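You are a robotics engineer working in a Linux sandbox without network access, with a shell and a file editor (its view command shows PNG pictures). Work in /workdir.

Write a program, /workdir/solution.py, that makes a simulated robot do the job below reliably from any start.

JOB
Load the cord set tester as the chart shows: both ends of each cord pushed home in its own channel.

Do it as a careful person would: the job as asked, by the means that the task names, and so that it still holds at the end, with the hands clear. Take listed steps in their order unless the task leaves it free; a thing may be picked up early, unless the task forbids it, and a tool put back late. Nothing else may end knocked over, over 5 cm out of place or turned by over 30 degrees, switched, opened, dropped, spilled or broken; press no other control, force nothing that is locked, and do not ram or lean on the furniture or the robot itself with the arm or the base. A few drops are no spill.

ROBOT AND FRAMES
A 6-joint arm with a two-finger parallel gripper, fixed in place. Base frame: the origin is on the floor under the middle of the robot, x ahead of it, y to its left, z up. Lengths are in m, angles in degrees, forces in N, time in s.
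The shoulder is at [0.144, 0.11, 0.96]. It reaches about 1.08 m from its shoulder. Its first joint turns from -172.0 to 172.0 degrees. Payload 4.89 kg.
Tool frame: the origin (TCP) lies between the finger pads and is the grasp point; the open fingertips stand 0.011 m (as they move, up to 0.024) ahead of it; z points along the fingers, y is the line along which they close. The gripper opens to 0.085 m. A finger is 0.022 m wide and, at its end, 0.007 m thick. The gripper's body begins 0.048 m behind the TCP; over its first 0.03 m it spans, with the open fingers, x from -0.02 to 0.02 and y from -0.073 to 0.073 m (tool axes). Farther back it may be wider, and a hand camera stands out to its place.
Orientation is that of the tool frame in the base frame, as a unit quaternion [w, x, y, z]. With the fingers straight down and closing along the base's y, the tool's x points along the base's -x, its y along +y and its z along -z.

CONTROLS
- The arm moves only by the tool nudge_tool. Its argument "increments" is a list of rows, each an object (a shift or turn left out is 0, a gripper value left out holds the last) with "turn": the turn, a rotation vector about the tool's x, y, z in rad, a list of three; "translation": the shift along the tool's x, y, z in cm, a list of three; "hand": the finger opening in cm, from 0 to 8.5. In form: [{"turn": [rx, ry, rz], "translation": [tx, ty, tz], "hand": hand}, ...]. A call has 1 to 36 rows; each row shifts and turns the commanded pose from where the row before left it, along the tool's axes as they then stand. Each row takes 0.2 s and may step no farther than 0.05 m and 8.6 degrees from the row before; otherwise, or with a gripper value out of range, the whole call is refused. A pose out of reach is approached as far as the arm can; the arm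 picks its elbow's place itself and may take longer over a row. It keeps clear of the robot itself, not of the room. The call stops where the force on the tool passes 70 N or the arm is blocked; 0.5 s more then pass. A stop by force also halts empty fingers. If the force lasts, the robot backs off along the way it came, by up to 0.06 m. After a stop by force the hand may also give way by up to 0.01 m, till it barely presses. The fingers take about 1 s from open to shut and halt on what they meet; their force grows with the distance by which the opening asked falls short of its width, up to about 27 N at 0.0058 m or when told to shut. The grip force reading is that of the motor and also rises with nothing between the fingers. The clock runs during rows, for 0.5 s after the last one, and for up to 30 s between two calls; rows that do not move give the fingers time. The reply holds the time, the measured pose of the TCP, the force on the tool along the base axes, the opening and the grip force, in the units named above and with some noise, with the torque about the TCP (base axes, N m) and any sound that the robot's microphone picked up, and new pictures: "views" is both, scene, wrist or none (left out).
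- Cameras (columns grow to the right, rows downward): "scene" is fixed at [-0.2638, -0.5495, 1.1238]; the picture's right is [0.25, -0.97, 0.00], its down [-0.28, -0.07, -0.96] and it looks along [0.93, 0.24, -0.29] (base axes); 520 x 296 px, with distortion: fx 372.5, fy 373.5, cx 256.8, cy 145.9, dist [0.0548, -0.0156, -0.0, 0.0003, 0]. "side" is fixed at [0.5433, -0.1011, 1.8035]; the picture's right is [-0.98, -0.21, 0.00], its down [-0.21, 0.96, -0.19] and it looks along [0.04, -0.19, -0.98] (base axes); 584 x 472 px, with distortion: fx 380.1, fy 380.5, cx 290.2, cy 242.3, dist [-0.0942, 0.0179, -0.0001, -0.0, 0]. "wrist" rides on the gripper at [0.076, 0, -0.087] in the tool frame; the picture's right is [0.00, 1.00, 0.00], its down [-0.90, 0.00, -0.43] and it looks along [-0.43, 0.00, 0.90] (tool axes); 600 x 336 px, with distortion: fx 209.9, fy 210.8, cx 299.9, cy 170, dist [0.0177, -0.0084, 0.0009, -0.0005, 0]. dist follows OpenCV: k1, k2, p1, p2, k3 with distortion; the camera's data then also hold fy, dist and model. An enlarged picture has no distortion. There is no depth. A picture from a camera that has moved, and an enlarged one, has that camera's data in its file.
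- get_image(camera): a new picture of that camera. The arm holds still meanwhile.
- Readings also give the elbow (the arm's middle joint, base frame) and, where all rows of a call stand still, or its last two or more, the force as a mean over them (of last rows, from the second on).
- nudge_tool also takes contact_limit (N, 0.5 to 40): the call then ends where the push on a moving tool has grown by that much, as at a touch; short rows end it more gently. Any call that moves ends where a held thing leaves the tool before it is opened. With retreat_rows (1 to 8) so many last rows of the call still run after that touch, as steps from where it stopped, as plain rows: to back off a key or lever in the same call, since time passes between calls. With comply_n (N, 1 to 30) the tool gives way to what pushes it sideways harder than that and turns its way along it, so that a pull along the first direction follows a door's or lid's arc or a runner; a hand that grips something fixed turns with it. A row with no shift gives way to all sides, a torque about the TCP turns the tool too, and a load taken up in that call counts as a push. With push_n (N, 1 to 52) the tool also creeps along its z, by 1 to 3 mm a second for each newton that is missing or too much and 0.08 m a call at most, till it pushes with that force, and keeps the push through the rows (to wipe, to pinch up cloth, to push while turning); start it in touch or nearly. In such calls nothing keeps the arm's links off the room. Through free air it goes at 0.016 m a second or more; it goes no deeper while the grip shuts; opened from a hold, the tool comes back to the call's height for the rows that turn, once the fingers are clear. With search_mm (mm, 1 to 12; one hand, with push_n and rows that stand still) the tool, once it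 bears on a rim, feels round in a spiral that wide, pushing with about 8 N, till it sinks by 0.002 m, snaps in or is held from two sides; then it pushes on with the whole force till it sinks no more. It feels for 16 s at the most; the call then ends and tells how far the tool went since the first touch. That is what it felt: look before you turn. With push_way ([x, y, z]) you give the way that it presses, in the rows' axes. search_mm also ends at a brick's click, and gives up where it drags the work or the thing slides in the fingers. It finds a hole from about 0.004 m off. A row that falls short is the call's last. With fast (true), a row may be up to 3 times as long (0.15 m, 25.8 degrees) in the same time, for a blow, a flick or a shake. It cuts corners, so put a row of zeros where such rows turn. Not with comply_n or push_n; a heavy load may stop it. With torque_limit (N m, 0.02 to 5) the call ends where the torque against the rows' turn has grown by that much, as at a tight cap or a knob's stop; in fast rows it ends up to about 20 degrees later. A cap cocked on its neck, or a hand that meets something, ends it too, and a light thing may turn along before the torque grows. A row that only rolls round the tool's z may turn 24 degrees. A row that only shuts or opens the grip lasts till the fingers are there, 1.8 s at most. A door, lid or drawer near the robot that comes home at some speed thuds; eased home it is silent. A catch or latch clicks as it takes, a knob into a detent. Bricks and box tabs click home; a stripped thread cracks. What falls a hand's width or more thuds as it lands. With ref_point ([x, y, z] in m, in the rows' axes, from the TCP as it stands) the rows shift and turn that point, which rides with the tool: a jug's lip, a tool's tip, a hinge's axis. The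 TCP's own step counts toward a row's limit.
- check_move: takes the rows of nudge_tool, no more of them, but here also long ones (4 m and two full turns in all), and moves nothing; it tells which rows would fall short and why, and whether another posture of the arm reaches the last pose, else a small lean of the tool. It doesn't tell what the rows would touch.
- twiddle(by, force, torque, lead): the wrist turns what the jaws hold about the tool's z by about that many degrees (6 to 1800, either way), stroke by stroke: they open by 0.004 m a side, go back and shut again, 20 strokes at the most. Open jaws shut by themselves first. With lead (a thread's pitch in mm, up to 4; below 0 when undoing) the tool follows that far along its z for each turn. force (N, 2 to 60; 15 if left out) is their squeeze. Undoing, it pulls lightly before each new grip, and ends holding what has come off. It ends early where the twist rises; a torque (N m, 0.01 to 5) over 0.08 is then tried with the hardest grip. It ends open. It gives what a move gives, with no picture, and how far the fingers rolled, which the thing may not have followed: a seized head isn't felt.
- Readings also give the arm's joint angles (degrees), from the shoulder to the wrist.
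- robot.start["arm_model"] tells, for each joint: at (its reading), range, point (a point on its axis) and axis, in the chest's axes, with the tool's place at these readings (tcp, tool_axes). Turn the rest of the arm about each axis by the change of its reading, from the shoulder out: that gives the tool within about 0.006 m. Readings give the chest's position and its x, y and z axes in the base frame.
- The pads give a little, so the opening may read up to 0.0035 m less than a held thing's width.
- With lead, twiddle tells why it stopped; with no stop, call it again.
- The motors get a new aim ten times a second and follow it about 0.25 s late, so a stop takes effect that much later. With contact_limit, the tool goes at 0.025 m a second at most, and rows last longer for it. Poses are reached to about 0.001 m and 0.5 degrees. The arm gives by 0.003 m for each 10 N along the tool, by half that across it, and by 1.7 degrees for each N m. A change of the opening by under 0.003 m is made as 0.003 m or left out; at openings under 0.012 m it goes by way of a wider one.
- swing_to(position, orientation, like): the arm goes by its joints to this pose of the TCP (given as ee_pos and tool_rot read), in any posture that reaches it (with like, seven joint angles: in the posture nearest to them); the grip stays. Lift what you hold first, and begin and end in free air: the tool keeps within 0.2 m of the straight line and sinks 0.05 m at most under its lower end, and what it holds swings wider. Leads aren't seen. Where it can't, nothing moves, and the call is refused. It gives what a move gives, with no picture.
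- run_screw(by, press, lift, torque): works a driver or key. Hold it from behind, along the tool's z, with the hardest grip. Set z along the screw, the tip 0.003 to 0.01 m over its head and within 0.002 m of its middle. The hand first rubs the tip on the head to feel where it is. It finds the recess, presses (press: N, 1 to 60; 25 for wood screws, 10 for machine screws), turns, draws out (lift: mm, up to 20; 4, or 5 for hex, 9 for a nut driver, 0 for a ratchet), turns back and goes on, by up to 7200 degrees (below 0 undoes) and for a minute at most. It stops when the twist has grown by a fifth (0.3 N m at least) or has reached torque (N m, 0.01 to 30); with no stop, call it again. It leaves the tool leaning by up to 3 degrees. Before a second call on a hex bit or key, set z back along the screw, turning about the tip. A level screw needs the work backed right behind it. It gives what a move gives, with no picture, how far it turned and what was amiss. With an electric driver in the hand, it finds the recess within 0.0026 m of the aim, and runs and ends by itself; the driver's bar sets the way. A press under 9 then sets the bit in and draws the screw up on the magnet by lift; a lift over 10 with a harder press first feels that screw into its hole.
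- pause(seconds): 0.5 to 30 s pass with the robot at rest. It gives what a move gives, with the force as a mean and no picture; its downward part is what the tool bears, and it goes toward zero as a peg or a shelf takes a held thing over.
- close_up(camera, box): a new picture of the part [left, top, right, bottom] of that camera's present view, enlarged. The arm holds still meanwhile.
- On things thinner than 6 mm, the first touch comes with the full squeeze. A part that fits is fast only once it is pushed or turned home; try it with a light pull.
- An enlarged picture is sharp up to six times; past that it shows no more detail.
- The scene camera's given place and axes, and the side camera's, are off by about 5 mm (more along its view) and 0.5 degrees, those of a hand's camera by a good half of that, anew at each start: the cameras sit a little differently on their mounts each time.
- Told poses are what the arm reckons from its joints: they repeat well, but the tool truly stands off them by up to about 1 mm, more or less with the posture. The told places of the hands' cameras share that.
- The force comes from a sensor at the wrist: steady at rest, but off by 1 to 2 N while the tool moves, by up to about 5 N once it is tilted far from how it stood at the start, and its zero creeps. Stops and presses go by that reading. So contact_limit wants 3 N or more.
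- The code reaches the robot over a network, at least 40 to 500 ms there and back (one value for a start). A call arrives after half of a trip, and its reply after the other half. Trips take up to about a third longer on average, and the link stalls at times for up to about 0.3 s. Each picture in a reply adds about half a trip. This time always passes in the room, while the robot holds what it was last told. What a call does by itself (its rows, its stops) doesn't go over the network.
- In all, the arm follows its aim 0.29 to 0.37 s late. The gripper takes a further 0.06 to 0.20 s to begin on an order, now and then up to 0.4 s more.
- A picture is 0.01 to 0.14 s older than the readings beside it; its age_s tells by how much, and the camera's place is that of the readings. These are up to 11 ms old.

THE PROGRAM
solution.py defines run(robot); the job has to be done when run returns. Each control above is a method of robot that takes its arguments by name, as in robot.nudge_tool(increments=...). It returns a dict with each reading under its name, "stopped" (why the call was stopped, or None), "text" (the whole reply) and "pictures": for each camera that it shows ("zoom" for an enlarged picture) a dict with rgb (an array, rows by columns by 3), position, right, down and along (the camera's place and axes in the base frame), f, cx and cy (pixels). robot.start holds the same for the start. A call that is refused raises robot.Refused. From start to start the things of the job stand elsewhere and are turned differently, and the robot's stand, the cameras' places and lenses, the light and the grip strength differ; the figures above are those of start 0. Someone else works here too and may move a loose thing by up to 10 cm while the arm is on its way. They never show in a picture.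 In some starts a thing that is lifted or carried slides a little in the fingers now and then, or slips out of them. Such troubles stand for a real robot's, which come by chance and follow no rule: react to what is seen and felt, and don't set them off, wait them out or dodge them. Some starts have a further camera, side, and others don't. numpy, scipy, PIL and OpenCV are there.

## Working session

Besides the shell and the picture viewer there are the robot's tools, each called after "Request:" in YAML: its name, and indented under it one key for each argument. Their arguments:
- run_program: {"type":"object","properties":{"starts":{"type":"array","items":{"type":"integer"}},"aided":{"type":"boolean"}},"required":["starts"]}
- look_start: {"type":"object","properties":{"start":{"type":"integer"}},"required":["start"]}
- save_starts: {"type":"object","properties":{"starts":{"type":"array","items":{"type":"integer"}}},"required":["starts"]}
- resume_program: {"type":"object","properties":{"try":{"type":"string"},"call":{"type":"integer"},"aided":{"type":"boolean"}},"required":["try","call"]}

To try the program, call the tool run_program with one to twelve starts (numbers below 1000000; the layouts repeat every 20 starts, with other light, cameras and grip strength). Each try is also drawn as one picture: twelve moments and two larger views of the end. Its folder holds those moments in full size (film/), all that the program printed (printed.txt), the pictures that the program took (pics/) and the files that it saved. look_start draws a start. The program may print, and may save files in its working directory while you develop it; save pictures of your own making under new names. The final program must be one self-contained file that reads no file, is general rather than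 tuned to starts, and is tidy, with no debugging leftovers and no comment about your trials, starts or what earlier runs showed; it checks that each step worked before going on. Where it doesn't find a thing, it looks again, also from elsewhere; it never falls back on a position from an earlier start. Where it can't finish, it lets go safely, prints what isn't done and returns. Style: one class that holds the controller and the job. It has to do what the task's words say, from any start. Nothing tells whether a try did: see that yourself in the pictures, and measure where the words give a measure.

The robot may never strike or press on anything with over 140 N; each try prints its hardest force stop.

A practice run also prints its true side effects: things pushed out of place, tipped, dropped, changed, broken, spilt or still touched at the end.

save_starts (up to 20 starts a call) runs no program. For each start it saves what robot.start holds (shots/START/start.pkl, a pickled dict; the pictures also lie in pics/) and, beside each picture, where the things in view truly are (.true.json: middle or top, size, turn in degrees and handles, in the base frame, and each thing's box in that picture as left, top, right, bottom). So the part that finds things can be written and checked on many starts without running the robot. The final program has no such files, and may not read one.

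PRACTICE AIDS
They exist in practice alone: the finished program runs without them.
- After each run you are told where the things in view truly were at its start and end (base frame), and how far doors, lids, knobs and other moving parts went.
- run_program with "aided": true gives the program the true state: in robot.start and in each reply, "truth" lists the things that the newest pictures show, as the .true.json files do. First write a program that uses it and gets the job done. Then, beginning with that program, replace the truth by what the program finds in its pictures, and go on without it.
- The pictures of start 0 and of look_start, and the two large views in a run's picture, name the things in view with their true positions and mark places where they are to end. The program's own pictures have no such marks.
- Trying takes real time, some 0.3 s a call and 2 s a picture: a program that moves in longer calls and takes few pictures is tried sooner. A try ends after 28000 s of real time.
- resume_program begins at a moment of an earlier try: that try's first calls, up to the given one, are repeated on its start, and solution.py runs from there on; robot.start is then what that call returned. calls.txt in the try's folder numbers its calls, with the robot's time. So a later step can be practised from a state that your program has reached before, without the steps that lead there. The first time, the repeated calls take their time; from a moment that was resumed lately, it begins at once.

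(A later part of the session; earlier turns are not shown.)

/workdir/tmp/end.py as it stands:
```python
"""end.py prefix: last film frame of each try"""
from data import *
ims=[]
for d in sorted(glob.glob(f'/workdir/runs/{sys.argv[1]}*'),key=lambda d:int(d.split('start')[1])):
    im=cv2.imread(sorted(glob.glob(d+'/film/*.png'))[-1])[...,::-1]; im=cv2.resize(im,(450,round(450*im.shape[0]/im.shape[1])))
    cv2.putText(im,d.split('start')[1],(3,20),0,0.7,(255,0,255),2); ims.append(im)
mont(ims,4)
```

Request:
run_program:
  starts: [402,409,412,413,415,416,417,418,400,405,411,419]

```text
start 402: the program ran to its end; ended at 611 s after 334 calls; force stops 0; side effects: none; picture: runs/031_start402/film.png
truly, at the start (base frame, m): white cord middle [0.644, -0.323, 0.744]; white plug middle [0.726, -0.4, 0.749], turned -142.0 degrees; white connector middle [0.675, -0.431, 0.748], turned -150.0 degrees; orange cord middle [0.536, -0.426, 0.744]; orange plug middle [0.64, -0.47, 0.749], turned -127.0 degrees; orange connector middle [0.602, -0.517, 0.748], turned -135.0 degrees; black cord middle [0.714, -0.08, 0.742]; black plug middle [0.813, -0.135, 0.749], turned -126.0 degrees; black connector middle [0.77, -0.177, 0.748], turned -134.0 degrees; red cord middle [0.409, -0.548, 0.744]; red plug middle [0.515, -0.585, 0.749], turned -116.0 degrees; red connector middle [0.48, -0.634, 0.748], turned -124.0 degrees; yellow cord middle [0.711, -0.213, 0.744]; yellow plug middle [0.813, -0.263, 0.749], turned -132.0 degrees; yellow connector middle [0.773, -0.308, 0.748], turned -140.0 degrees
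truly, at the end (base frame, m): white cord middle [0.856, -0.198, 0.761]; white plug middle [0.948, -0.257, 0.78], turned -135.0 degrees; white connector middle [0.908, -0.296, 0.78], turned -135.0 degrees; orange cord middle [0.761, -0.293, 0.761]; orange plug middle [0.859, -0.346, 0.78], turned -135.0 degrees; orange connector middle [0.819, -0.385, 0.78], turned -135.0 degrees; black cord middle [0.68, -0.375, 0.76]; black plug middle [0.771, -0.434, 0.78], turned -135.0 degrees; black connector middle [0.731, -0.473, 0.78], turned -135.0 degrees; red cord middle [0.593, -0.462, 0.76]; red plug middle [0.682, -0.522, 0.78], turned -135.0 degrees; red connector middle [0.642, -0.562, 0.78], turned -135.0 degrees; yellow cord middle [0.494, -0.56, 0.761]; yellow plug middle [0.594, -0.611, 0.78], turned -135.0 degrees; yellow connector middle [0.554, -0.65, 0.78], turned -135.0 degrees
All cords are plugged in.

start 409: the program ran to its end; ended at 661 s after 333 calls; force stops 0; side effects: none; picture: runs/031_start409/film.png
truly, at the start (base frame, m): white cord middle [0.369, -0.348, 0.745]; white plug middle [0.457, -0.415, 0.749], turned -134.0 degrees; white connector middle [0.411, -0.454, 0.748], turned -144.0 degrees; orange cord middle [0.276, -0.453, 0.744]; orange plug middle [0.357, -0.532, 0.749], turned -148.0 degrees; orange connector middle [0.305, -0.562, 0.748], turned -156.0 degrees; black cord middle [0.544, -0.106, 0.744]; black plug middle [0.637, -0.171, 0.749], turned -132.0 degrees; black connector middle [0.59, -0.209, 0.748], turned -140.0 degrees; red cord middle [0.159, -0.547, 0.744]; red plug middle [0.255, -0.605, 0.749], turned -128.0 degrees; red connector middle [0.211, -0.646, 0.748], turned -136.0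 degrees; yellow cord middle [0.425, -0.272, 0.746]; yellow plug middle [0.54, -0.303, 0.749], turned -122.0 degrees; yellow connector middle [0.499, -0.346, 0.748], turned -125.0 degrees
truly, at the end (base frame, m): white cord middle [0.609, -0.234, 0.761]; white plug middle [0.7, -0.293, 0.78], turned -135.0 degrees; white connector middle [0.66, -0.332, 0.78], turned -135.0 degrees; orange cord middle [0.514, -0.328, 0.761]; orange plug middle [0.612, -0.381, 0.78], turned -135.0 degrees; orange connector middle [0.572, -0.42, 0.78], turned -135.0 degrees; black cord middle [0.433, -0.41, 0.76]; black plug middle [0.523, -0.469, 0.78], turned -135.0 degrees; black connector middle [0.483, -0.509, 0.78], turned -135.0 degrees; red cord middle [0.346, -0.498, 0.76]; red plug middle [0.435, -0.558, 0.78], turned -135.0 degrees; red connector middle [0.395, -0.597, 0.78], turned -135.0 degrees; yellow cord middle [0.246, -0.597, 0.761]; yellow plug middle [0.347, -0.646, 0.78], turned -135.0 degrees; yellow connector middle [0.306, -0.686, 0.78], turned -135.0 degrees
All cords are plugged in.

start 412: the program ran to its end; ended at 750 s after 373 calls; force stops 0; side effects: none; picture: runs/031_start412/film.png
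truly, at the start (base frame, m): white cord middle [0.424, -0.406, 0.744]; white plug middle [0.535, -0.388, 0.749], turned -89.0 degrees; white connector middle [0.528, -0.447, 0.748], turned -97.0 degrees; orange cord middle [0.386, -0.462, 0.746]; orange plug middle [0.494, -0.497, 0.749], turned -123.0 degrees; orange connector middle [0.461, -0.548, 0.748], turned -130.0 degrees; black cord middle [0.681, -0.159, 0.744]; black plug middle [0.784, -0.205, 0.749], turned -122.0 degrees; black connector middle [0.746, -0.251, 0.749], turned -129.0 degrees; red cord middle [0.32, -0.528, 0.744]; red plug middle [0.424, -0.576, 0.749], turned -121.0 degrees; red connector middle [0.376, -0.627, 0.748], turned -135.0 degrees; yellow cord middle [0.651, -0.201, 0.745]; yellow plug middle [0.703, -0.303, 0.749], turned -169.0 degrees; yellow connector middle [0.644, -0.313, 0.748], turned -176.0 degrees
truly, at the end (base frame, m): white cord middle [0.715, -0.199, 0.761]; white plug middle [0.806, -0.257, 0.78], turned -135.0 degrees; white connector middle [0.766, -0.296, 0.78], turned -135.0 degrees; orange cord middle [0.62, -0.293, 0.761]; orange plug middle [0.718, -0.346, 0.78], turned -135.0 degrees; orange connector middle [0.678, -0.385, 0.78], turned -135.0 degrees; black cord middle [0.539, -0.375, 0.761]; black plug middle [0.629, -0.434, 0.78], turned -135.0 degrees; black connector middle [0.589, -0.474, 0.78], turned -135.0 degrees; red cord middle [0.451, -0.463, 0.76]; red plug middle [0.541, -0.523, 0.78], turned -135.0 degrees; red connector middle [0.501, -0.562, 0.78], turned -135.0 degrees; yellow cord middle [0.352, -0.561, 0.761]; yellow plug middle [0.453, -0.611, 0.78], turned -135.0 degrees; yellow connector middle [0.412, -0.65, 0.78],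 turned -135.0 degrees
All cords are plugged in.

start 413: the program ran to its end; ended at 923 s after 492 calls; force stops 0; side effects: none; picture: runs/031_start413/film.png
truly, at the start (base frame, m): white cord middle [0.415, -0.432, 0.744]; white plug middle [0.524, -0.461, 0.749], turned -113.0 degrees; white connector middle [0.493, -0.512, 0.748], turned -121.0 degrees; orange cord middle [0.29, -0.496, 0.745]; orange plug middle [0.397, -0.527, 0.749], turned -119.0 degrees; orange connector middle [0.369, -0.58, 0.748], turned -133.0 degrees; black cord middle [0.558, -0.175, 0.745]; black plug middle [0.666, -0.21, 0.749], turned -112.0 degrees; black connector middle [0.632, -0.26, 0.748], turned -126.0 degrees; red cord middle [0.239, -0.511, 0.745]; red plug middle [0.296, -0.61, 0.749], turned -153.0 degrees; red connector middle [0.237, -0.621, 0.748], turned -166.0 degrees; yellow cord middle [0.542, -0.255, 0.744]; yellow plug middle [0.623, -0.333, 0.749], turned -151.0 degrees; yellow connector middle [0.571, -0.365, 0.748], turned -157.0 degrees
truly, at the end (base frame, m): white cord middle [0.644, -0.269, 0.76]; white plug middle [0.735, -0.328, 0.78], turned -135.0 degrees; white connector middle [0.696, -0.367, 0.78], turned -135.0 degrees; orange cord middle [0.549, -0.364, 0.761]; orange plug middle [0.647, -0.416, 0.78], turned -135.0 degrees; orange connector middle [0.607, -0.456, 0.78], turned -135.0 degrees; black cord middle [0.469, -0.445, 0.761]; black plug middle [0.559, -0.505, 0.78], turned -135.0 degrees; black connector middle [0.519, -0.544, 0.78], turned -135.0 degrees; red cord middle [0.381, -0.533, 0.76]; red plug middle [0.47, -0.593, 0.779], turned -135.0 degrees; red connector middle [0.43, -0.632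, 0.78], turned -135.0 degrees; yellow cord middle [0.282, -0.632, 0.761]; yellow plug middle [0.382, -0.682, 0.78], turned -135.0 degrees; yellow connector middle [0.342, -0.721, 0.78], turned -135.0 degrees
All cords are plugged in.

start 415: the program ran to its end; ended at 621 s after 345 calls; force stops 0; side effects: none; picture: runs/031_start415/film.png
truly, at the start (base frame, m): white cord middle [0.573, -0.329, 0.744]; white plug middle [0.682, -0.359, 0.749], turned -113.0 degrees; white connector middle [0.651, -0.41, 0.748], turned -121.0 degrees; orange cord middle [0.496, -0.415, 0.744]; orange plug middle [0.605, -0.444, 0.749], turned -119.0 degrees; orange connector middle [0.574, -0.496, 0.748], turned -127.0 degrees; black cord middle [0.709, -0.036, 0.743]; black plug middle [0.801, -0.102, 0.749], turned -133.0 degrees; black connector middle [0.753, -0.139, 0.748], turned -141.0 degrees; red cord middle [0.383, -0.522, 0.744]; red plug middle [0.483, -0.573, 0.749], turned -123.0 degrees; red connector middle [0.442, -0.617, 0.748], turned -131.0 degrees; yellow cord middle [0.691, -0.161, 0.744]; yellow plug middle [0.777, -0.234, 0.749], turned -147.0 degrees; yellow connector middle [0.727, -0.268, 0.748], turned -155.0 degrees
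truly, at the end (base frame, m): white cord middle [0.821, -0.163, 0.761]; white plug middle [0.912, -0.222, 0.78], turned -135.0 degrees; white connector middle [0.872, -0.261, 0.78], turned -135.0 degrees; orange cord middle [0.726, -0.258, 0.761]; orange plug middle [0.824, -0.31, 0.78], turned -135.0 degrees; orange connector middle [0.784, -0.35, 0.78], turned -135.0 degrees; black cord middle [0.645, -0.339, 0.764]; black plug middle [0.735, -0.399, 0.78], turned -135.0 degrees; black connector middle [0.695, -0.438, 0.78], turned -135.0 degrees; red cord middle [0.558, -0.427, 0.76]; red plug middle [0.647, -0.487, 0.78], turned -135.0 degrees; red connector middle [0.607, -0.527, 0.78], turned -135.0 degrees; yellow cord middle [0.459, -0.525, 0.761]; yellow plug middle [0.559, -0.576, 0.78], turned -135.0 degrees; yellow connector middle [0.519, -0.615, 0.78], turned -135.0 degrees
All cords are plugged in.

start 416: the program ran to its end; ended at 696 s after 333 calls; force stops 0; side effects: none; picture: runs/031_start416/film.png
truly, at the start (base frame, m): white cord middle [0.445, -0.311, 0.744]; white plug middle [0.529, -0.386, 0.749], turned -140.0 degrees; white connector middle [0.478, -0.418, 0.748], turned -148.0 degrees; orange cord middle [0.328, -0.393, 0.744]; orange plug middle [0.43, -0.442, 0.749], turned -130.0 degrees; orange connector middle [0.39, -0.488, 0.748], turned -138.0 degrees; black cord middle [0.672, -0.06, 0.744]; black plug middle [0.722, -0.161, 0.749], turned -161.0 degrees; black connector middle [0.663, -0.172, 0.748], turned -169.0 degrees; red cord middle [0.224, -0.529, 0.744]; red plug middle [0.337, -0.532, 0.749], turned -98.0 degrees; red connector middle [0.319, -0.589, 0.748], turned -106.0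 degrees; yellow cord middle [0.547, -0.231, 0.744]; yellow plug middle [0.658, -0.252, 0.749], turned -117.0 degrees; yellow connector middle [0.631, -0.306, 0.748], turned -125.0 degrees; loading chart middle [0.711, -0.667, 0.873], turned -130.0 degrees
truly, at the end (base frame, m): white cord middle [0.679, -0.163, 0.761]; white plug middle [0.771, -0.222, 0.78], turned -135.0 degrees; white connector middle [0.731, -0.261, 0.78], turned -135.0 degrees; orange cord middle [0.584, -0.258, 0.761]; orange plug middle [0.682, -0.31, 0.78], turned -135.0 degrees; orange connector middle [0.642, -0.35, 0.78], turned -135.0 degrees; black cord middle [0.503, -0.339, 0.76]; black plug middle [0.594, -0.399, 0.78], turned -135.0 degrees; black connector middle [0.554, -0.438, 0.78], turned -135.0 degrees; red cord middle [0.416, -0.427, 0.761]; red plug middle [0.506, -0.487, 0.78], turned -135.0 degrees; red connector middle [0.466, -0.527, 0.78], turned -135.0 degrees; yellow cord middle [0.317, -0.525, 0.761]; yellow plug middle [0.417, -0.576, 0.78], turned -135.0 degrees; yellow connector middle [0.377, -0.615, 0.78], turned -135.0 degrees; loading chart middle [0.711, -0.667, 0.873], turned -130.0 degrees
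All cords are plugged in.

start 417: the program ran to its end; ended at 720 s after 332 calls; force stops 0; side effects: none; picture: runs/031_start417/film.png
truly, at the start (base frame, m): white cord middle [0.428, -0.369, 0.744]; white plug middle [0.518, -0.434, 0.749], turned -132.0 degrees; white connector middle [0.473, -0.473, 0.748], turned -144.0 degrees; orange cord middle [0.383, -0.46, 0.744]; orange plug middle [0.449, -0.551, 0.749], turned -159.0 degrees; orange connector middle [0.393, -0.572, 0.748], turned -166.0 degrees; black cord middle [0.612, -0.21, 0.744]; black plug middle [0.707, -0.27, 0.749], turned -129.0 degrees; black connector middle [0.663, -0.311, 0.748], turned -137.0 degrees; red cord middle [0.151, -0.668, 0.744]; red plug middle [0.263, -0.674, 0.749], turned -99.0 degrees; red connector middle [0.244, -0.731, 0.748], turned -107.0 degrees; yellow cord middle [0.552, -0.29, 0.744]; yellow plug middle [0.643, -0.357, 0.749], turned -143.0 degrees; yellow connector middle [0.595, -0.394, 0.748], turned -151.0 degrees
truly, at the end (base frame, m): white cord middle [0.644, -0.269, 0.761]; white plug middle [0.735, -0.328, 0.78], turned -135.0 degrees; white connector middle [0.696, -0.367, 0.78], turned -135.0 degrees; orange cord middle [0.549, -0.363, 0.761]; orange plug middle [0.647, -0.416, 0.78], turned -135.0 degrees; orange connector middle [0.607, -0.456, 0.78], turned -135.0 degrees; black cord middle [0.469, -0.445, 0.76]; black plug middle [0.559, -0.505, 0.78], turned -135.0 degrees; black connector middle [0.519, -0.544, 0.78], turned -135.0 degrees; red cord middle [0.381, -0.533, 0.761]; red plug middle [0.47, -0.593, 0.78], turned -135.0 degrees; red connector middle [0.43, -0.633, 0.78], turned -135.0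 degrees; yellow cord middle [0.282, -0.631, 0.761]; yellow plug middle [0.382, -0.682, 0.78], turned -135.0 degrees; yellow connector middle [0.342, -0.721, 0.78], turned -135.0 degrees
All cords are plugged in.

start 418: the program ran to its end; ended at 619 s after 334 calls; force stops 0; side effects: none; picture: runs/031_start418/film.png
truly, at the start (base frame, m): white cord middle [0.625, -0.276, 0.744]; white plug middle [0.684, -0.372, 0.749], turned -157.0 degrees; white connector middle [0.626, -0.388, 0.748], turned -165.0 degrees; orange cord middle [0.464, -0.381, 0.744]; orange plug middle [0.565, -0.433, 0.749], turned -131.0 degrees; orange connector middle [0.524, -0.477, 0.748], turned -139.0 degrees; black cord middle [0.751, -0.098, 0.744]; black plug middle [0.858, -0.134, 0.749], turned -115.0 degrees; black connector middle [0.825, -0.183, 0.748], turned -123.0 degrees; red cord middle [0.324, -0.494, 0.744]; red plug middle [0.437, -0.504, 0.749], turned -102.0 degrees; red connector middle [0.415, -0.561, 0.748], turned -109.0 degrees; yellow cord middle [0.679, -0.171, 0.744]; yellow plug middle [0.764, -0.245, 0.749], turned -148.0 degrees; yellow connector middle [0.714, -0.278, 0.748], turned -156.0 degrees
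truly, at the end (base frame, m): white cord middle [0.821, -0.163, 0.761]; white plug middle [0.912, -0.222, 0.78], turned -135.0 degrees; white connector middle [0.872, -0.261, 0.78], turned -135.0 degrees; orange cord middle [0.726, -0.257, 0.76]; orange plug middle [0.824, -0.31, 0.78], turned -135.0 degrees; orange connector middle [0.784, -0.349, 0.78], turned -135.0 degrees; black cord middle [0.645, -0.339, 0.76]; black plug middle [0.735, -0.399, 0.78], turned -135.0 degrees; black connector middle [0.695, -0.438, 0.779], turned -135.0 degrees; red cord middle [0.558, -0.427, 0.76]; red plug middle [0.647, -0.487, 0.78], turned -135.0 degrees; red connector middle [0.607, -0.526, 0.78], turned -135.0 degrees; yellow cord middle [0.459, -0.524, 0.76]; yellow plug middle [0.559, -0.575, 0.78], turned -135.0 degrees; yellow connector middle [0.519, -0.615, 0.78], turned -135.0 degrees
All cords are plugged in.

start 400: the program ran to its end; ended at 698 s after 333 calls; force stops 0; side effects: none; picture: runs/031_start400/film.png
truly, at the start (base frame, m): white cord middle [0.51, -0.268, 0.744]; white plug middle [0.612, -0.317, 0.749], turned -124.0 degrees; white connector middle [0.572, -0.362, 0.748], turned -132.0 degrees; orange cord middle [0.454, -0.36, 0.744]; orange plug middle [0.533, -0.44, 0.749], turned -149.0 degrees; orange connector middle [0.481, -0.469, 0.748], turned -157.0 degrees; black cord middle [0.647, -0.02, 0.742]; black plug middle [0.755, -0.054, 0.749], turned -115.0 degrees; black connector middle [0.722, -0.105, 0.748], turned -123.0 degrees; red cord middle [0.303, -0.486, 0.744]; red plug middle [0.409, -0.524, 0.749], turned -116.0 degrees; red connector middle [0.374, -0.573, 0.748], turned -124.0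 degrees; yellow cord middle [0.663, -0.182, 0.744]; yellow plug middle [0.745, -0.261, 0.749], turned -150.0 degrees; yellow connector middle [0.693, -0.291, 0.748], turned -158.0 degrees
truly, at the end (base frame, m): white cord middle [0.786, -0.127, 0.761]; white plug middle [0.877, -0.187, 0.78], turned -135.0 degrees; white connector middle [0.837, -0.226, 0.78], turned -135.0 degrees; orange cord middle [0.69, -0.222, 0.761]; orange plug middle [0.788, -0.275, 0.78], turned -135.0 degrees; orange connector middle [0.749, -0.314, 0.78], turned -135.0 degrees; black cord middle [0.61, -0.304, 0.762]; black plug middle [0.7, -0.363, 0.78], turned -135.0 degrees; black connector middle [0.66, -0.403, 0.78], turned -135.0 degrees; red cord middle [0.522, -0.392, 0.761]; red plug middle [0.612, -0.452, 0.78], turned -135.0 degrees; red connector middle [0.572, -0.491, 0.78], turned -135.0 degrees; yellow cord middle [0.424, -0.489, 0.761]; yellow plug middle [0.523, -0.54, 0.78], turned -135.0 degrees; yellow connector middle [0.483, -0.58, 0.78], turned -135.0 degrees
All cords are plugged in.

start 405: the program ran to its end; ended at 776 s after 349 calls; force stops 0; side effects: none; picture: runs/031_start405/film.png
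truly, at the start (base frame, m): white cord middle [0.537, -0.268, 0.744]; white plug middle [0.626, -0.336, 0.749], turned -136.0 degrees; white connector middle [0.578, -0.372, 0.748], turned -144.0 degrees; orange cord middle [0.411, -0.429, 0.744]; orange plug middle [0.495, -0.459, 0.749], turned -97.0 degrees; orange connector middle [0.487, -0.519, 0.748], turned -105.0 degrees; black cord middle [0.797, -0.047, 0.744]; black plug middle [0.878, -0.126, 0.749], turned -142.0 degrees; black connector middle [0.826, -0.156, 0.748], turned -150.0 degrees; red cord middle [0.32, -0.379, 0.743]; red plug middle [0.37, -0.481, 0.749], turned -160.0 degrees; red connector middle [0.31, -0.491, 0.748], turned -168.0 degrees; yellow cord middle [0.705, -0.136, 0.744]; yellow plug middle [0.757, -0.236, 0.749], turned -169.0 degrees; yellow connector middle [0.698, -0.248, 0.748], turned -177.0 degrees
truly, at the end (base frame, m): white cord middle [0.749, -0.163, 0.763]; white plug middle [0.841, -0.222, 0.78], turned -135.0 degrees; white connector middle [0.802, -0.261, 0.78], turned -135.0 degrees; orange cord middle [0.702, -0.238, 0.76]; orange plug middle [0.753, -0.31, 0.78], turned -135.0 degrees; orange connector middle [0.713, -0.349, 0.78], turned -135.0 degrees; black cord middle [0.575, -0.339, 0.76]; black plug middle [0.665, -0.399, 0.78], turned -135.0 degrees; black connector middle [0.625, -0.438, 0.78], turned -135.0 degrees; red cord middle [0.488, -0.428, 0.771]; red plug middle [0.576, -0.487, 0.78], turned -135.0 degrees; red connector middle [0.536, -0.526, 0.78], turned -135.0 degrees; yellow cord middle [0.388, -0.525, 0.761]; yellow plug middle [0.488, -0.575, 0.78], turned -135.0 degrees; yellow connector middle [0.448, -0.615, 0.78],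 turned -135.0 degrees
All cords are plugged in.

start 411: the program ran to its end; ended at 642 s after 332 calls; force stops 0; side effects: none; picture: runs/031_start411/film.png
truly, at the start (base frame, m): white cord middle [0.472, -0.227, 0.744]; white plug middle [0.584, -0.255, 0.749], turned -112.0 degrees; white connector middle [0.548, -0.307, 0.749], turned -121.0 degrees; orange cord middle [0.444, -0.281, 0.745]; orange plug middle [0.527, -0.356, 0.749], turned -146.0 degrees; orange connector middle [0.48, -0.391, 0.748], turned -155.0 degrees; black cord middle [0.74, 0.051, 0.744]; black plug middle [0.804, -0.042, 0.749], turned -153.0 degrees; black connector middle [0.747, -0.062, 0.748], turned -161.0 degrees; red cord middle [0.313, -0.37, 0.744]; red plug middle [0.386, -0.456, 0.749], turned -146.0 degrees; red connector middle [0.331, -0.481, 0.748], turned -154.0 degrees; yellow cord middle [0.571, -0.101, 0.744]; yellow plug middle [0.678, -0.136, 0.749], turned -125.0 degrees; yellow connector middle [0.645, -0.186, 0.748], turned -133.0 degrees
truly, at the end (base frame, m): white cord middle [0.75, -0.093, 0.761]; white plug middle [0.841, -0.151, 0.78], turned -135.0 degrees; white connector middle [0.802, -0.19, 0.78], turned -135.0 degrees; orange cord middle [0.655, -0.186, 0.761]; orange plug middle [0.753, -0.24, 0.78], turned -135.0 degrees; orange connector middle [0.713, -0.279, 0.78], turned -135.0 degrees; black cord middle [0.575, -0.268, 0.76]; black plug middle [0.665, -0.328, 0.78], turned -135.0 degrees; black connector middle [0.625, -0.367, 0.78], turned -135.0 degrees; red cord middle [0.487, -0.356, 0.761]; red plug middle [0.576, -0.416, 0.78], turned -135.0 degrees; red connector middle [0.536, -0.456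, 0.78], turned -135.0 degrees; yellow cord middle [0.388, -0.454, 0.761]; yellow plug middle [0.488, -0.505, 0.78], turned -135.0 degrees; yellow connector middle [0.448, -0.544, 0.78], turned -135.0 degrees
All cords are plugged in.

start 419: the program ran to its end; ended at 630 s after 362 calls; force stops 0; side effects: none; picture: runs/031_start419/film.png
truly, at the start (base frame, m): white cord middle [0.432, -0.356, 0.744]; white plug middle [0.541, -0.387, 0.749], turned -114.0 degrees; white connector middle [0.509, -0.438, 0.748], turned -122.0 degrees; orange cord middle [0.373, -0.462, 0.744]; orange plug middle [0.474, -0.514, 0.749], turned -132.0 degrees; orange connector middle [0.433, -0.558, 0.748], turned -140.0 degrees; black cord middle [0.607, -0.202, 0.745]; black plug middle [0.721, -0.19, 0.749], turned -91.0 degrees; black connector middle [0.707, -0.249, 0.748], turned -99.0 degrees; red cord middle [0.209, -0.562, 0.744]; red plug middle [0.312, -0.608, 0.749], turned -120.0 degrees; red connector middle [0.273, -0.654, 0.748], turned -128.0 degrees; yellow cord middle [0.575, -0.24, 0.745]; yellow plug middle [0.653, -0.322, 0.749], turned -152.0 degrees; yellow connector middle [0.599, -0.35, 0.748], turned -160.0 degrees
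truly, at the end (base frame, m): white cord middle [0.679, -0.234, 0.763]; white plug middle [0.771, -0.293, 0.78], turned -135.0 degrees; white connector middle [0.731, -0.332, 0.78], turned -135.0 degrees; orange cord middle [0.584, -0.329, 0.76]; orange plug middle [0.682, -0.381, 0.78], turned -135.0 degrees; orange connector middle [0.643, -0.42, 0.78], turned -135.0 degrees; black cord middle [0.505, -0.408, 0.765]; black plug middle [0.594, -0.469, 0.78], turned -135.0 degrees; black connector middle [0.554, -0.509, 0.78], turned -135.0 degrees; red cord middle [0.417, -0.497, 0.76]; red plug middle [0.506, -0.558, 0.78], turned -135.0 degrees; red connector middle [0.466, -0.597, 0.78], turned -135.0 degrees; yellow cord middle [0.317, -0.596, 0.761]; yellow plug middle [0.417, -0.646, 0.78], turned -135.0 degrees; yellow connector middle [0.377, -0.686, 0.78], turned -135.0 degrees
All cords are plugged in.
```

```bash
cd /workdir && ls runs/031_start413 && head -5 runs/031_start413/calls.txt | cut -c1-300 && tail -3 runs/031_start413/calls.txt | cut -c1-300; cat runs/031_start413/printed.txt | head; cd tmp && python3 end.py 031; cat seq.py | head -40
```

```text
calls.txt
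film
film.png
pics
printed.txt
solution.py
1 2.6 s nudge_tool
2 2.7 s get_image
3 5.1 s nudge_tool
4 5.2 s close_up
5 7.8 s nudge_tool
490 913.3 s close_up
491 915.0 s nudge_tool
492 923.0 s nudge_tool
All cords are plugged in.
"""seq.py prefix: the sequence of moves in short"""
import sys,glob,re
for d in sorted(glob.glob(f'/workdir/runs/{sys.argv[1]}*'),key=lambda d:int(d.split('start')[1])):
    out=[]
    for l in open(d+'/log.txt'):
        t=re.search(r'\bt(\d+)',l); t=t.group(1) if t else ''
        if 'next_move  ->' in l: m=re.search(r"\['(\w+)', (.*)\]",l); out.append(f'| {t}:'+m.group(1)[0]+m.group(2)[:5])
        elif 'DROP' in l: out.append('DROP')
        elif 'left the tool' in l: out.append(f'LOST{t}')
        elif 'stretch_out [' in l: out.append(f'| {t}:STRETCH-'+re.search(r"\['(\w)",l).group(1))
        elif 'take_loop' in l and '-> None' in l: out.append('noloop')
        elif 'find_in_lane' in l and '-> None' in l: out.append(f'nolane{t}')
        elif 'take_end' in l and '-> False' in l: out.append(f'miss{t}')
        elif 'push_home' in l: out.append('+' if 'True' in l else f'fail{t}')
        elif l.startswith('t') and 'gauge_grip' in l:
            p=float(re.search(r'pitch (\S+)',l).group(1))
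            if 'False' in l: out.append(f'nofit{t}')
            elif abs(p)>2: out.append(f'p{p:.0f}')
        elif 'unplug [' in l: out.append(f'unplug{t}')
        elif 'Error' in l or 'passed' in l or 'blocked' in l: out.append(l.strip()[:90])
    print(d.split('/')[-1],' '.join(out))
```

View /workdir/tmp/show.png

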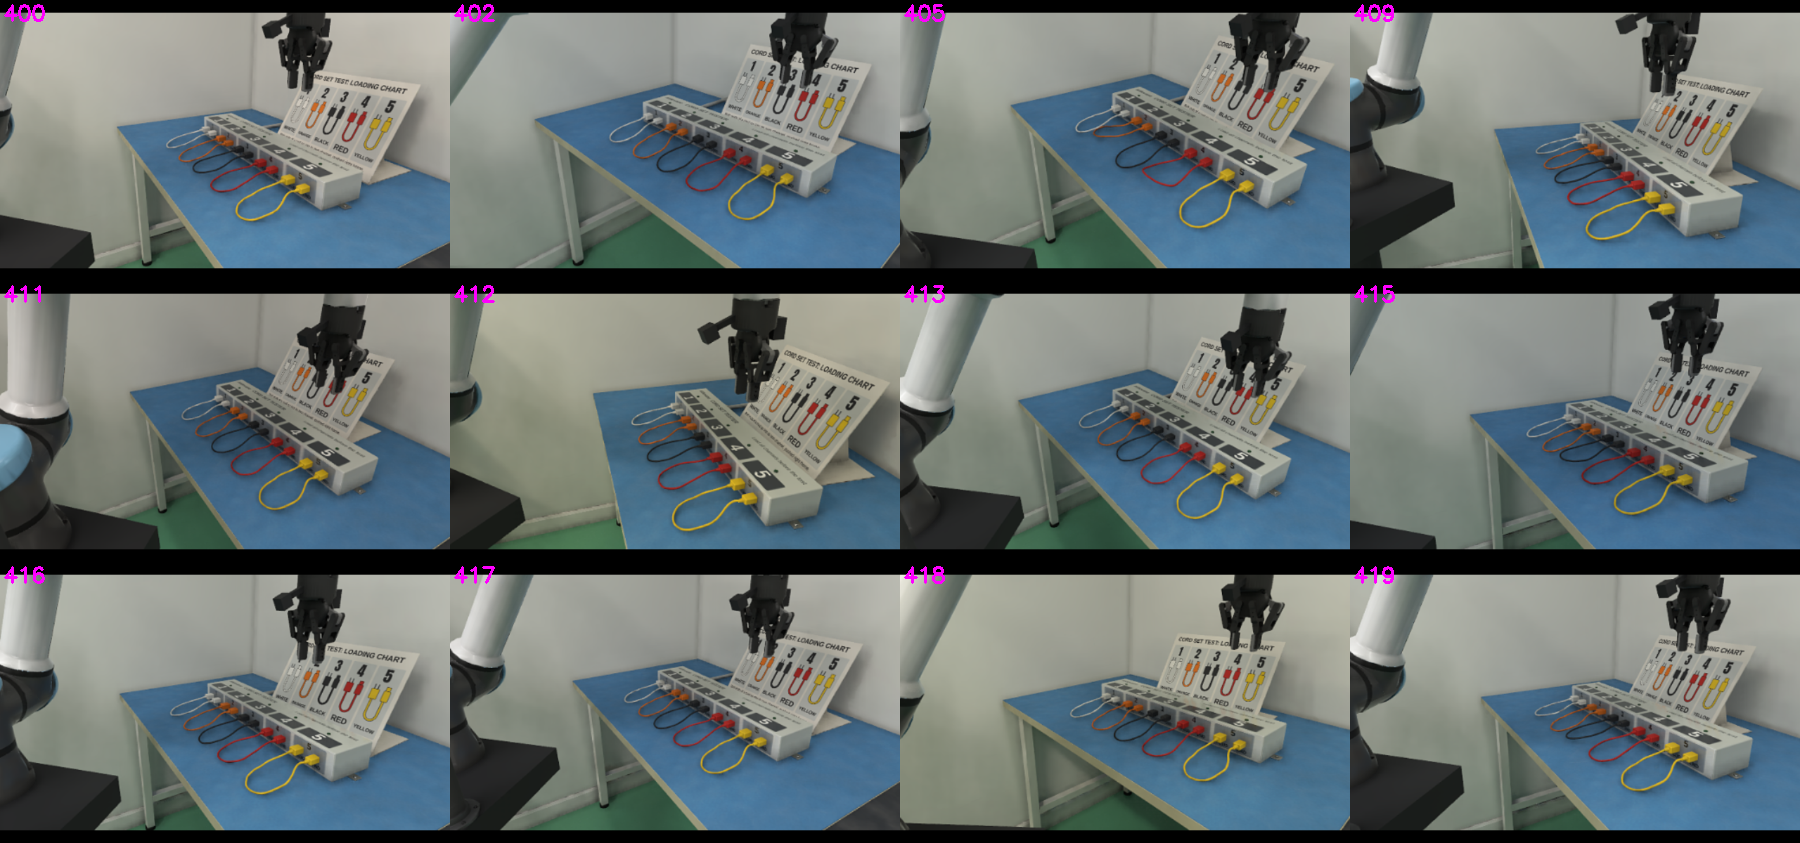

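View /workdir/runs/031_start413/film.png

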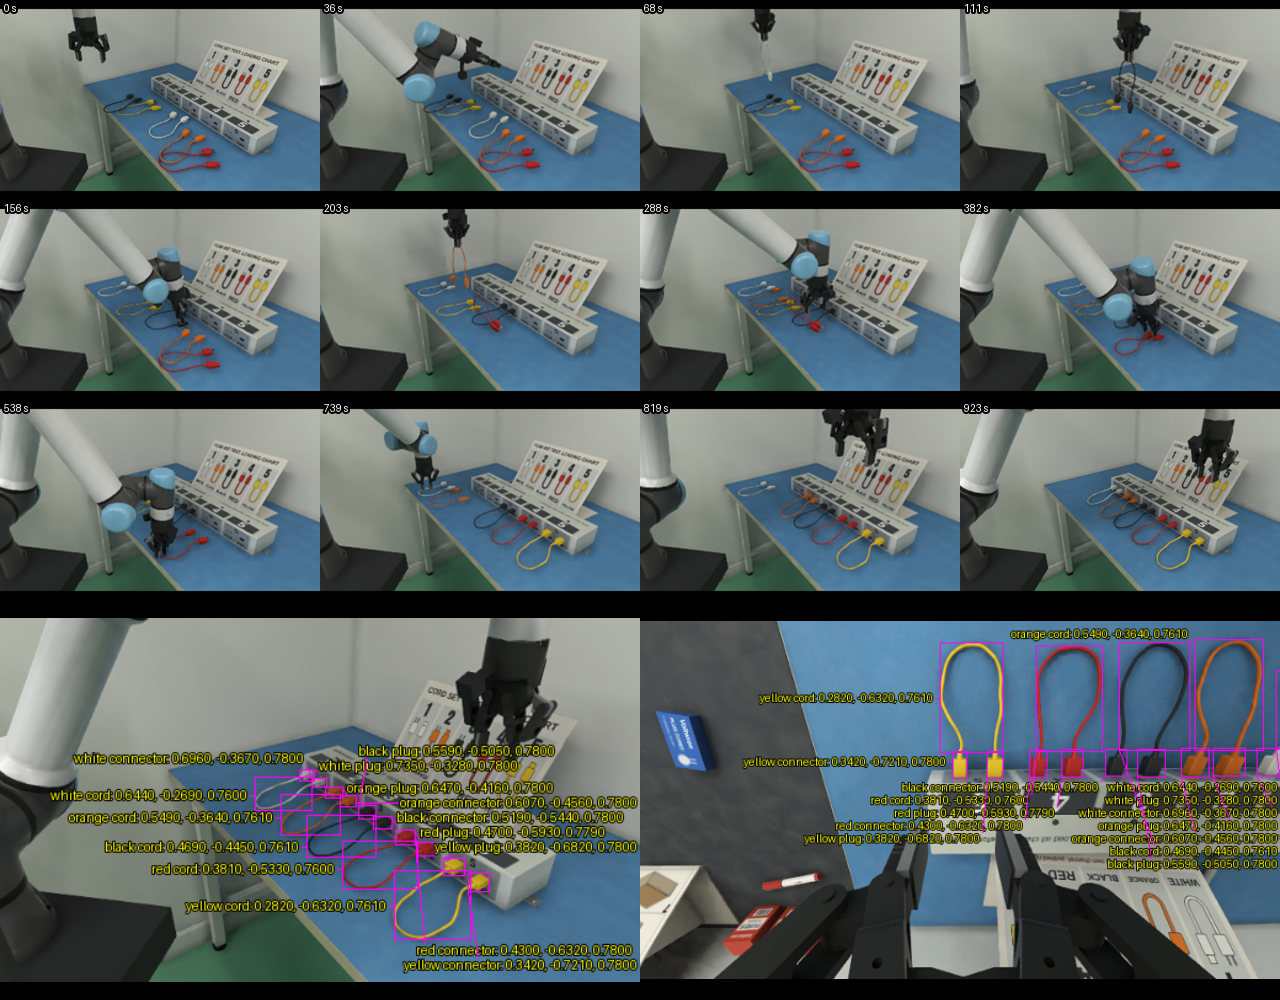

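```bash
cd /workdir && ls runs/031_start413/film; ls runs/031_start413/pics | head -20; ls runs/031_start413/pics | wc -l; awk '$2>170 && $2<240' runs/031_start413/calls.txt | tr '\n' ';'
```

```text
00_0s.png
01_36s.png
02_68s.png
03_111s.png
04_156s.png
05_203s.png
06_288s.png
07_382s.png
08_538s.png
09_739s.png
10_819s.png
11_923s.png
000_scene.json
000_scene.png
000_side.json
000_side.png
000_wrist.json
000_wrist.png
002_wrist.json
002_wrist.png
005_zoom.json
005_zoom.png
007_zoom.json
007_zoom.png
010_zoom.json
010_zoom.png
012_zoom.json
012_zoom.png
014_zoom.json
014_zoom.png
017_zoom.json
017_zoom.png
274
91 171.4 s nudge_tool;92 171.4 s close_up;93 173.0 s nudge_tool;94 175.9 s nudge_tool;95 176.0 s close_up;96 178.4 s nudge_tool;97 178.4 s close_up;98 180.8 s nudge_tool;99 180.9 s close_up;100 188.2 s nudge_tool;101 188.3 s close_up;102 189.7 s nudge_tool;103 193.4 s nudge_tool;104 194.9 s nudge_tool;105 202.9 s nudge_tool;106 204.8 s nudge_tool;107 207.4 s nudge_tool;108 210.9 s nudge_tool;109 212.2 s nudge_tool;110 214.0 s nudge_tool;111 217.1 s nudge_tool;112 217.2 s close_up;113 219.4 s nudge_tool;114 219.5 s close_up;115 221.8 s nudge_tool;116 221.9 s close_up;117 228.9 s nudge_tool;118 228.9 s close_up;119 232.2 s nudge_tool;120 232.3 s close_up;121 234.7 s nudge_tool;122 234.8 s close_up;123 237.3 s nudge_tool;124 237.4 s close_up;
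```

```bash
cd /workdir && cat > tmp/mont.py <<'E'
import sys,glob,cv2,numpy as np
d=glob.glob(f'/workdir/runs/{sys.argv[1]}*')[0]
a,b=int(sys.argv[2]),int(sys.argv[3]); step=int(sys.argv[4]) if len(sys.argv)>4 else 1
T={int(l.split()[0]):l.split()[1] for l in open(d+'/calls.txt')}
fs=[f for f in sorted(glob.glob(d+'/pics/*.png')) if a<=int(f.split('/')[-1][:3])<=b][::step]
ims=[]
for f in fs[:30]:
    im=cv2.resize(cv2.imread(f),(360,202)); k=int(f.split('/')[-1][:3])
    cv2.putText(im,f'{k} t{T.get(k)}',(3,14),0,0.5,(255,0,255),2); ims.append(im)
while len(ims)%5: ims.append(np.zeros_like(ims[0]))
cv2.imwrite('/workdir/tmp/show.png',np.vstack([np.hstack(ims[i:i+5]) for i in range(0,len(ims),5)]))
print(len(fs))
E
python3 tmp/mont.py 031_start413 95 190
```

```text
22
```

View /workdir/tmp/show.png

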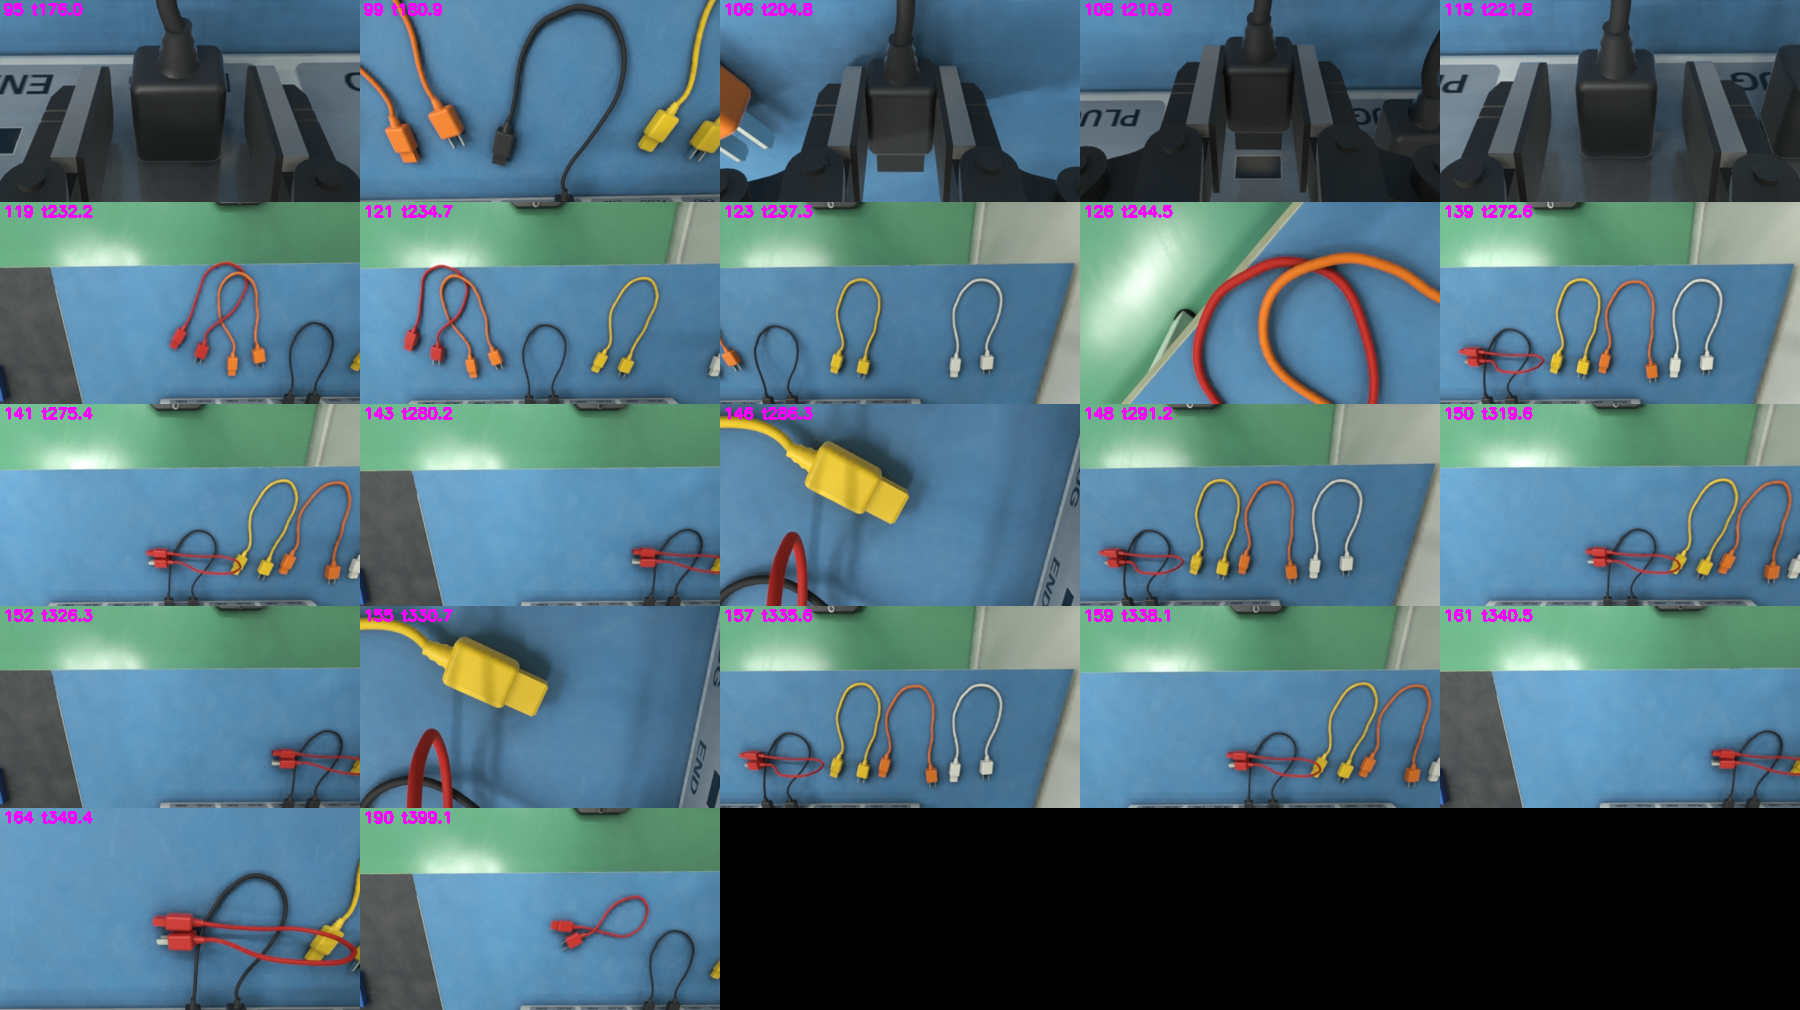

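```bash
cd /workdir && python3 - <<'E'
import cv2,numpy as np
d='runs/031_start413/'
a=cv2.imread(d+'pics/119_zoom.png'); print(a.shape)
h,w=a.shape[:2]
a=cv2.resize(a[int(.25*h):int(.9*h),int(.42*w):int(.8*w)],None,fx=2.6,fy=2.6,interpolation=cv2.INTER_CUBIC)
b=cv2.imread(d+'film/05_203s.png'); print(b.shape)
c=cv2.imread(d+'pics/126_zoom.png')
H=700
r=lambda x:cv2.resize(x,(int(x.shape[1]*H/x.shape[0]),H),interpolation=cv2.INTER_CUBIC)
hb,wb=b.shape[:2]
cv2.imwrite('tmp/show.png',np.hstack([r(a),r(b[:,int(.25*wb):int(.8*wb)])]))
E
ls runs | grep -E "start(13|33|113|213|313|413)$"
```

```text
(332, 600, 3)
(400, 640, 3)
009_start13
011_start13
017_start13
018_start13
019_start33
023_start213
031_start413
```

View /workdir/tmp/show.png

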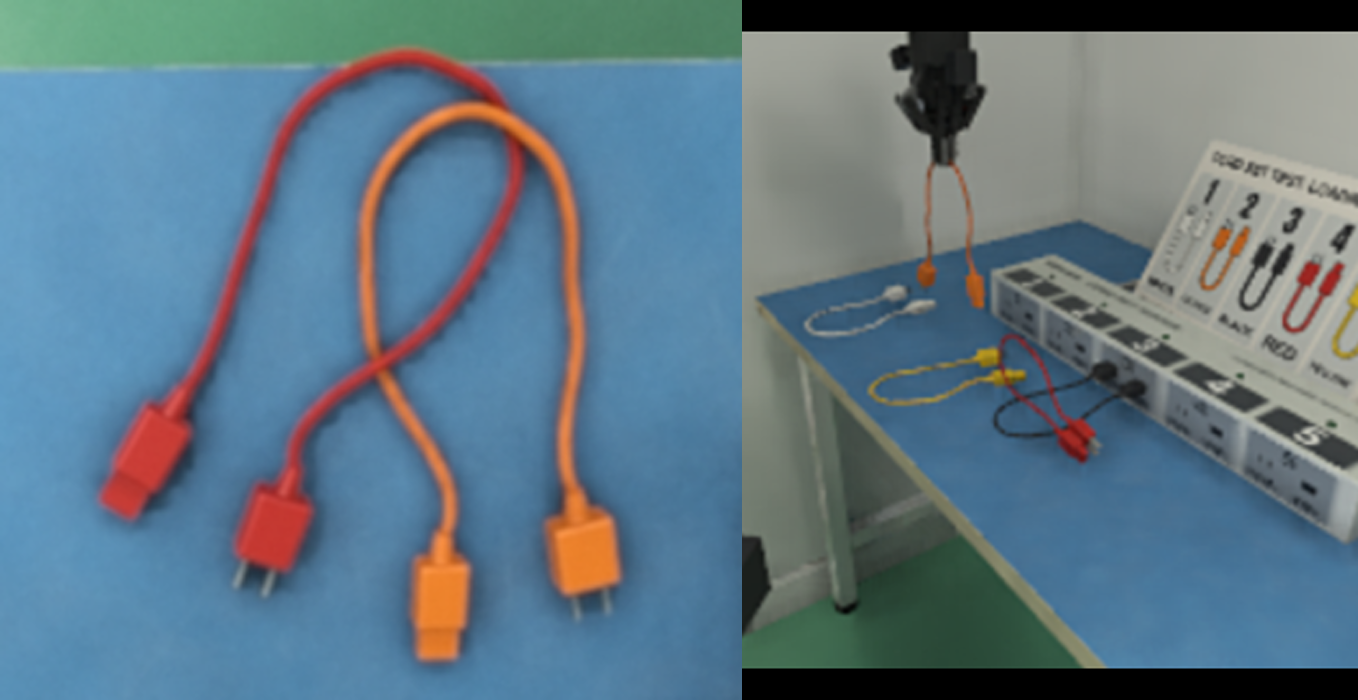

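```bash
cd /workdir && for r in 009_start13 011_start13 017_start13 018_start13 019_start33 023_start213; do python3 tmp/seq.py $r 2>&1 | tail -1; done; cat src/t_clasp.py; python3 - <<'E'
import cv2,numpy as np,glob
ims=[]
for r in '009_start13 011_start13 017_start13 018_start13 019_start33 023_start213 031_start413'.split():
    f=sorted(glob.glob(f'/workdir/runs/{r}/film/*'))
    row=[cv2.resize(cv2.imread(x)[40:360,130:510],(285,240)) for x in f[:7]]
    for im,x in zip(row,f): cv2.putText(im,r[:3]+' '+x.split('/')[-1][:-4],(3,14),0,0.5,(255,0,255),2)
    ims.append(np.hstack(row))
cv2.imwrite('/workdir/tmp/show.png',np.vstack(ims))
E
```

```text
FileNotFoundError: [Errno 2] No such file or directory: '/workdir/runs/009_start13/log.txt'
011_start13 | 38:w-0.44 | 82:b0.0 + + | 169:o-0.30 | 211:r0.125 + + | 296:y0.25 fail340 + + | 402:o-0.12 + + | 485:w-0.25 + +
017_start13 
018_start13 
019_start33 | 34:w-0.44 | 76:r-0.01 | 114:o0.449 | 153:r0.125 + + | 236:y0.25 + + | 324:o-0.12 + + | 414:b0.0 + + | 497:w-0.25 + +
023_start213 | 37:w-0.44 | 82:b0.0 + + | 172:o-0.31 | 216:r0.125 + + | 301:y0.25 + + | 388:o-0.12 + + | 471:w-0.25 + +

VARIANT=1
def _hook(j):
    def snap(point):
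        plain=j.view_of(j.robot.start['pictures']['scene'],'scene'); _LOG.pop()
        c=project(plain,point); half=np.array([85,48]); c=np.clip(c,half,np.array([520,296])-half)
        j.view_of(j.robot.close_up(camera='scene',box=[int(v) for v in (*(c-half),*(c+half))])['pictures']['zoom'],'scene')
    def work():
        j.find_tester()
        cords,places=j.survey(COLOURS)
        def covers(a,b): return np.sum((a.shown==COLOURS.index(b.colour))&(cKDTree(b.course).query(a.course)[0]<0.008))>1
        low,cord=max([(a,b) for a in cords.values() for b in cords.values() if a is not b and lies_under(a,b)],key=lambda p:covers(p[1],p[0]))
        final=j.take_loop(cord,[c for c in cords.values() if c is not cord])
        start, angles = j.aim_pos.copy(), j.angles
        foot = np.mean([end.middle + 0.02 * direction(end.heading) for end in cord.ends.values()], 0)
        top = np.array([foot[0], min(foot[1], -TOUCH_DOWN), start[2] + HANG - 0.02])
        at=np.array([foot[0],foot[1]-0.04,0.07])
        toward=np.sign(np.mean(low.course[:,0])-np.mean(cord.course[:,0]))*RIGHT
        if VARIANT==1: top=start+(top-start)*[0.35,0.35,1]
        if VARIANT==2: top=top+0.05*toward
        lift = [(pos, angles) for pos in swing_path(start, top, 14)]
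        snap(at)
        for a,b in ((0,6),(6,9),(9,14)):
            j.follow(lift[a:b]); snap(at)
        j.go(np.array([*top[:2],0.275]),step=0.025); snap(at)
        j.go(np.array([*top[:2],CARRY_HEIGHT]),step=0.025); snap(at)
        place=-0.45 if foot[0]>0 else 0.42
        over = (np.array([place, -0.13, CARRY_HEIGHT]), np.array([final, 0, 0]))
        L=j.line((j.aim_pos,j.angles),over,0.03,eased=True); n=len(L)//3
        j.follow(L[:n]); snap(at); j.follow(L[n:]); snap(at)
        touch = np.array([place, -TOUCH_DOWN, HANG + 0.006]); j.go(touch,step=0.02,eased=True); j.follow([(pos, over[1]) for pos in swing_path(np.array([place, -TOUCH_DOWN - 0.205, 0.028]), touch, 14)[-2::-1]]); j.let_go(LOOP_OPENING)
        j.look_down(foot[0]); j.seated={c:set(END_SIZE) for c in COLOURS}
    j.work=work
```

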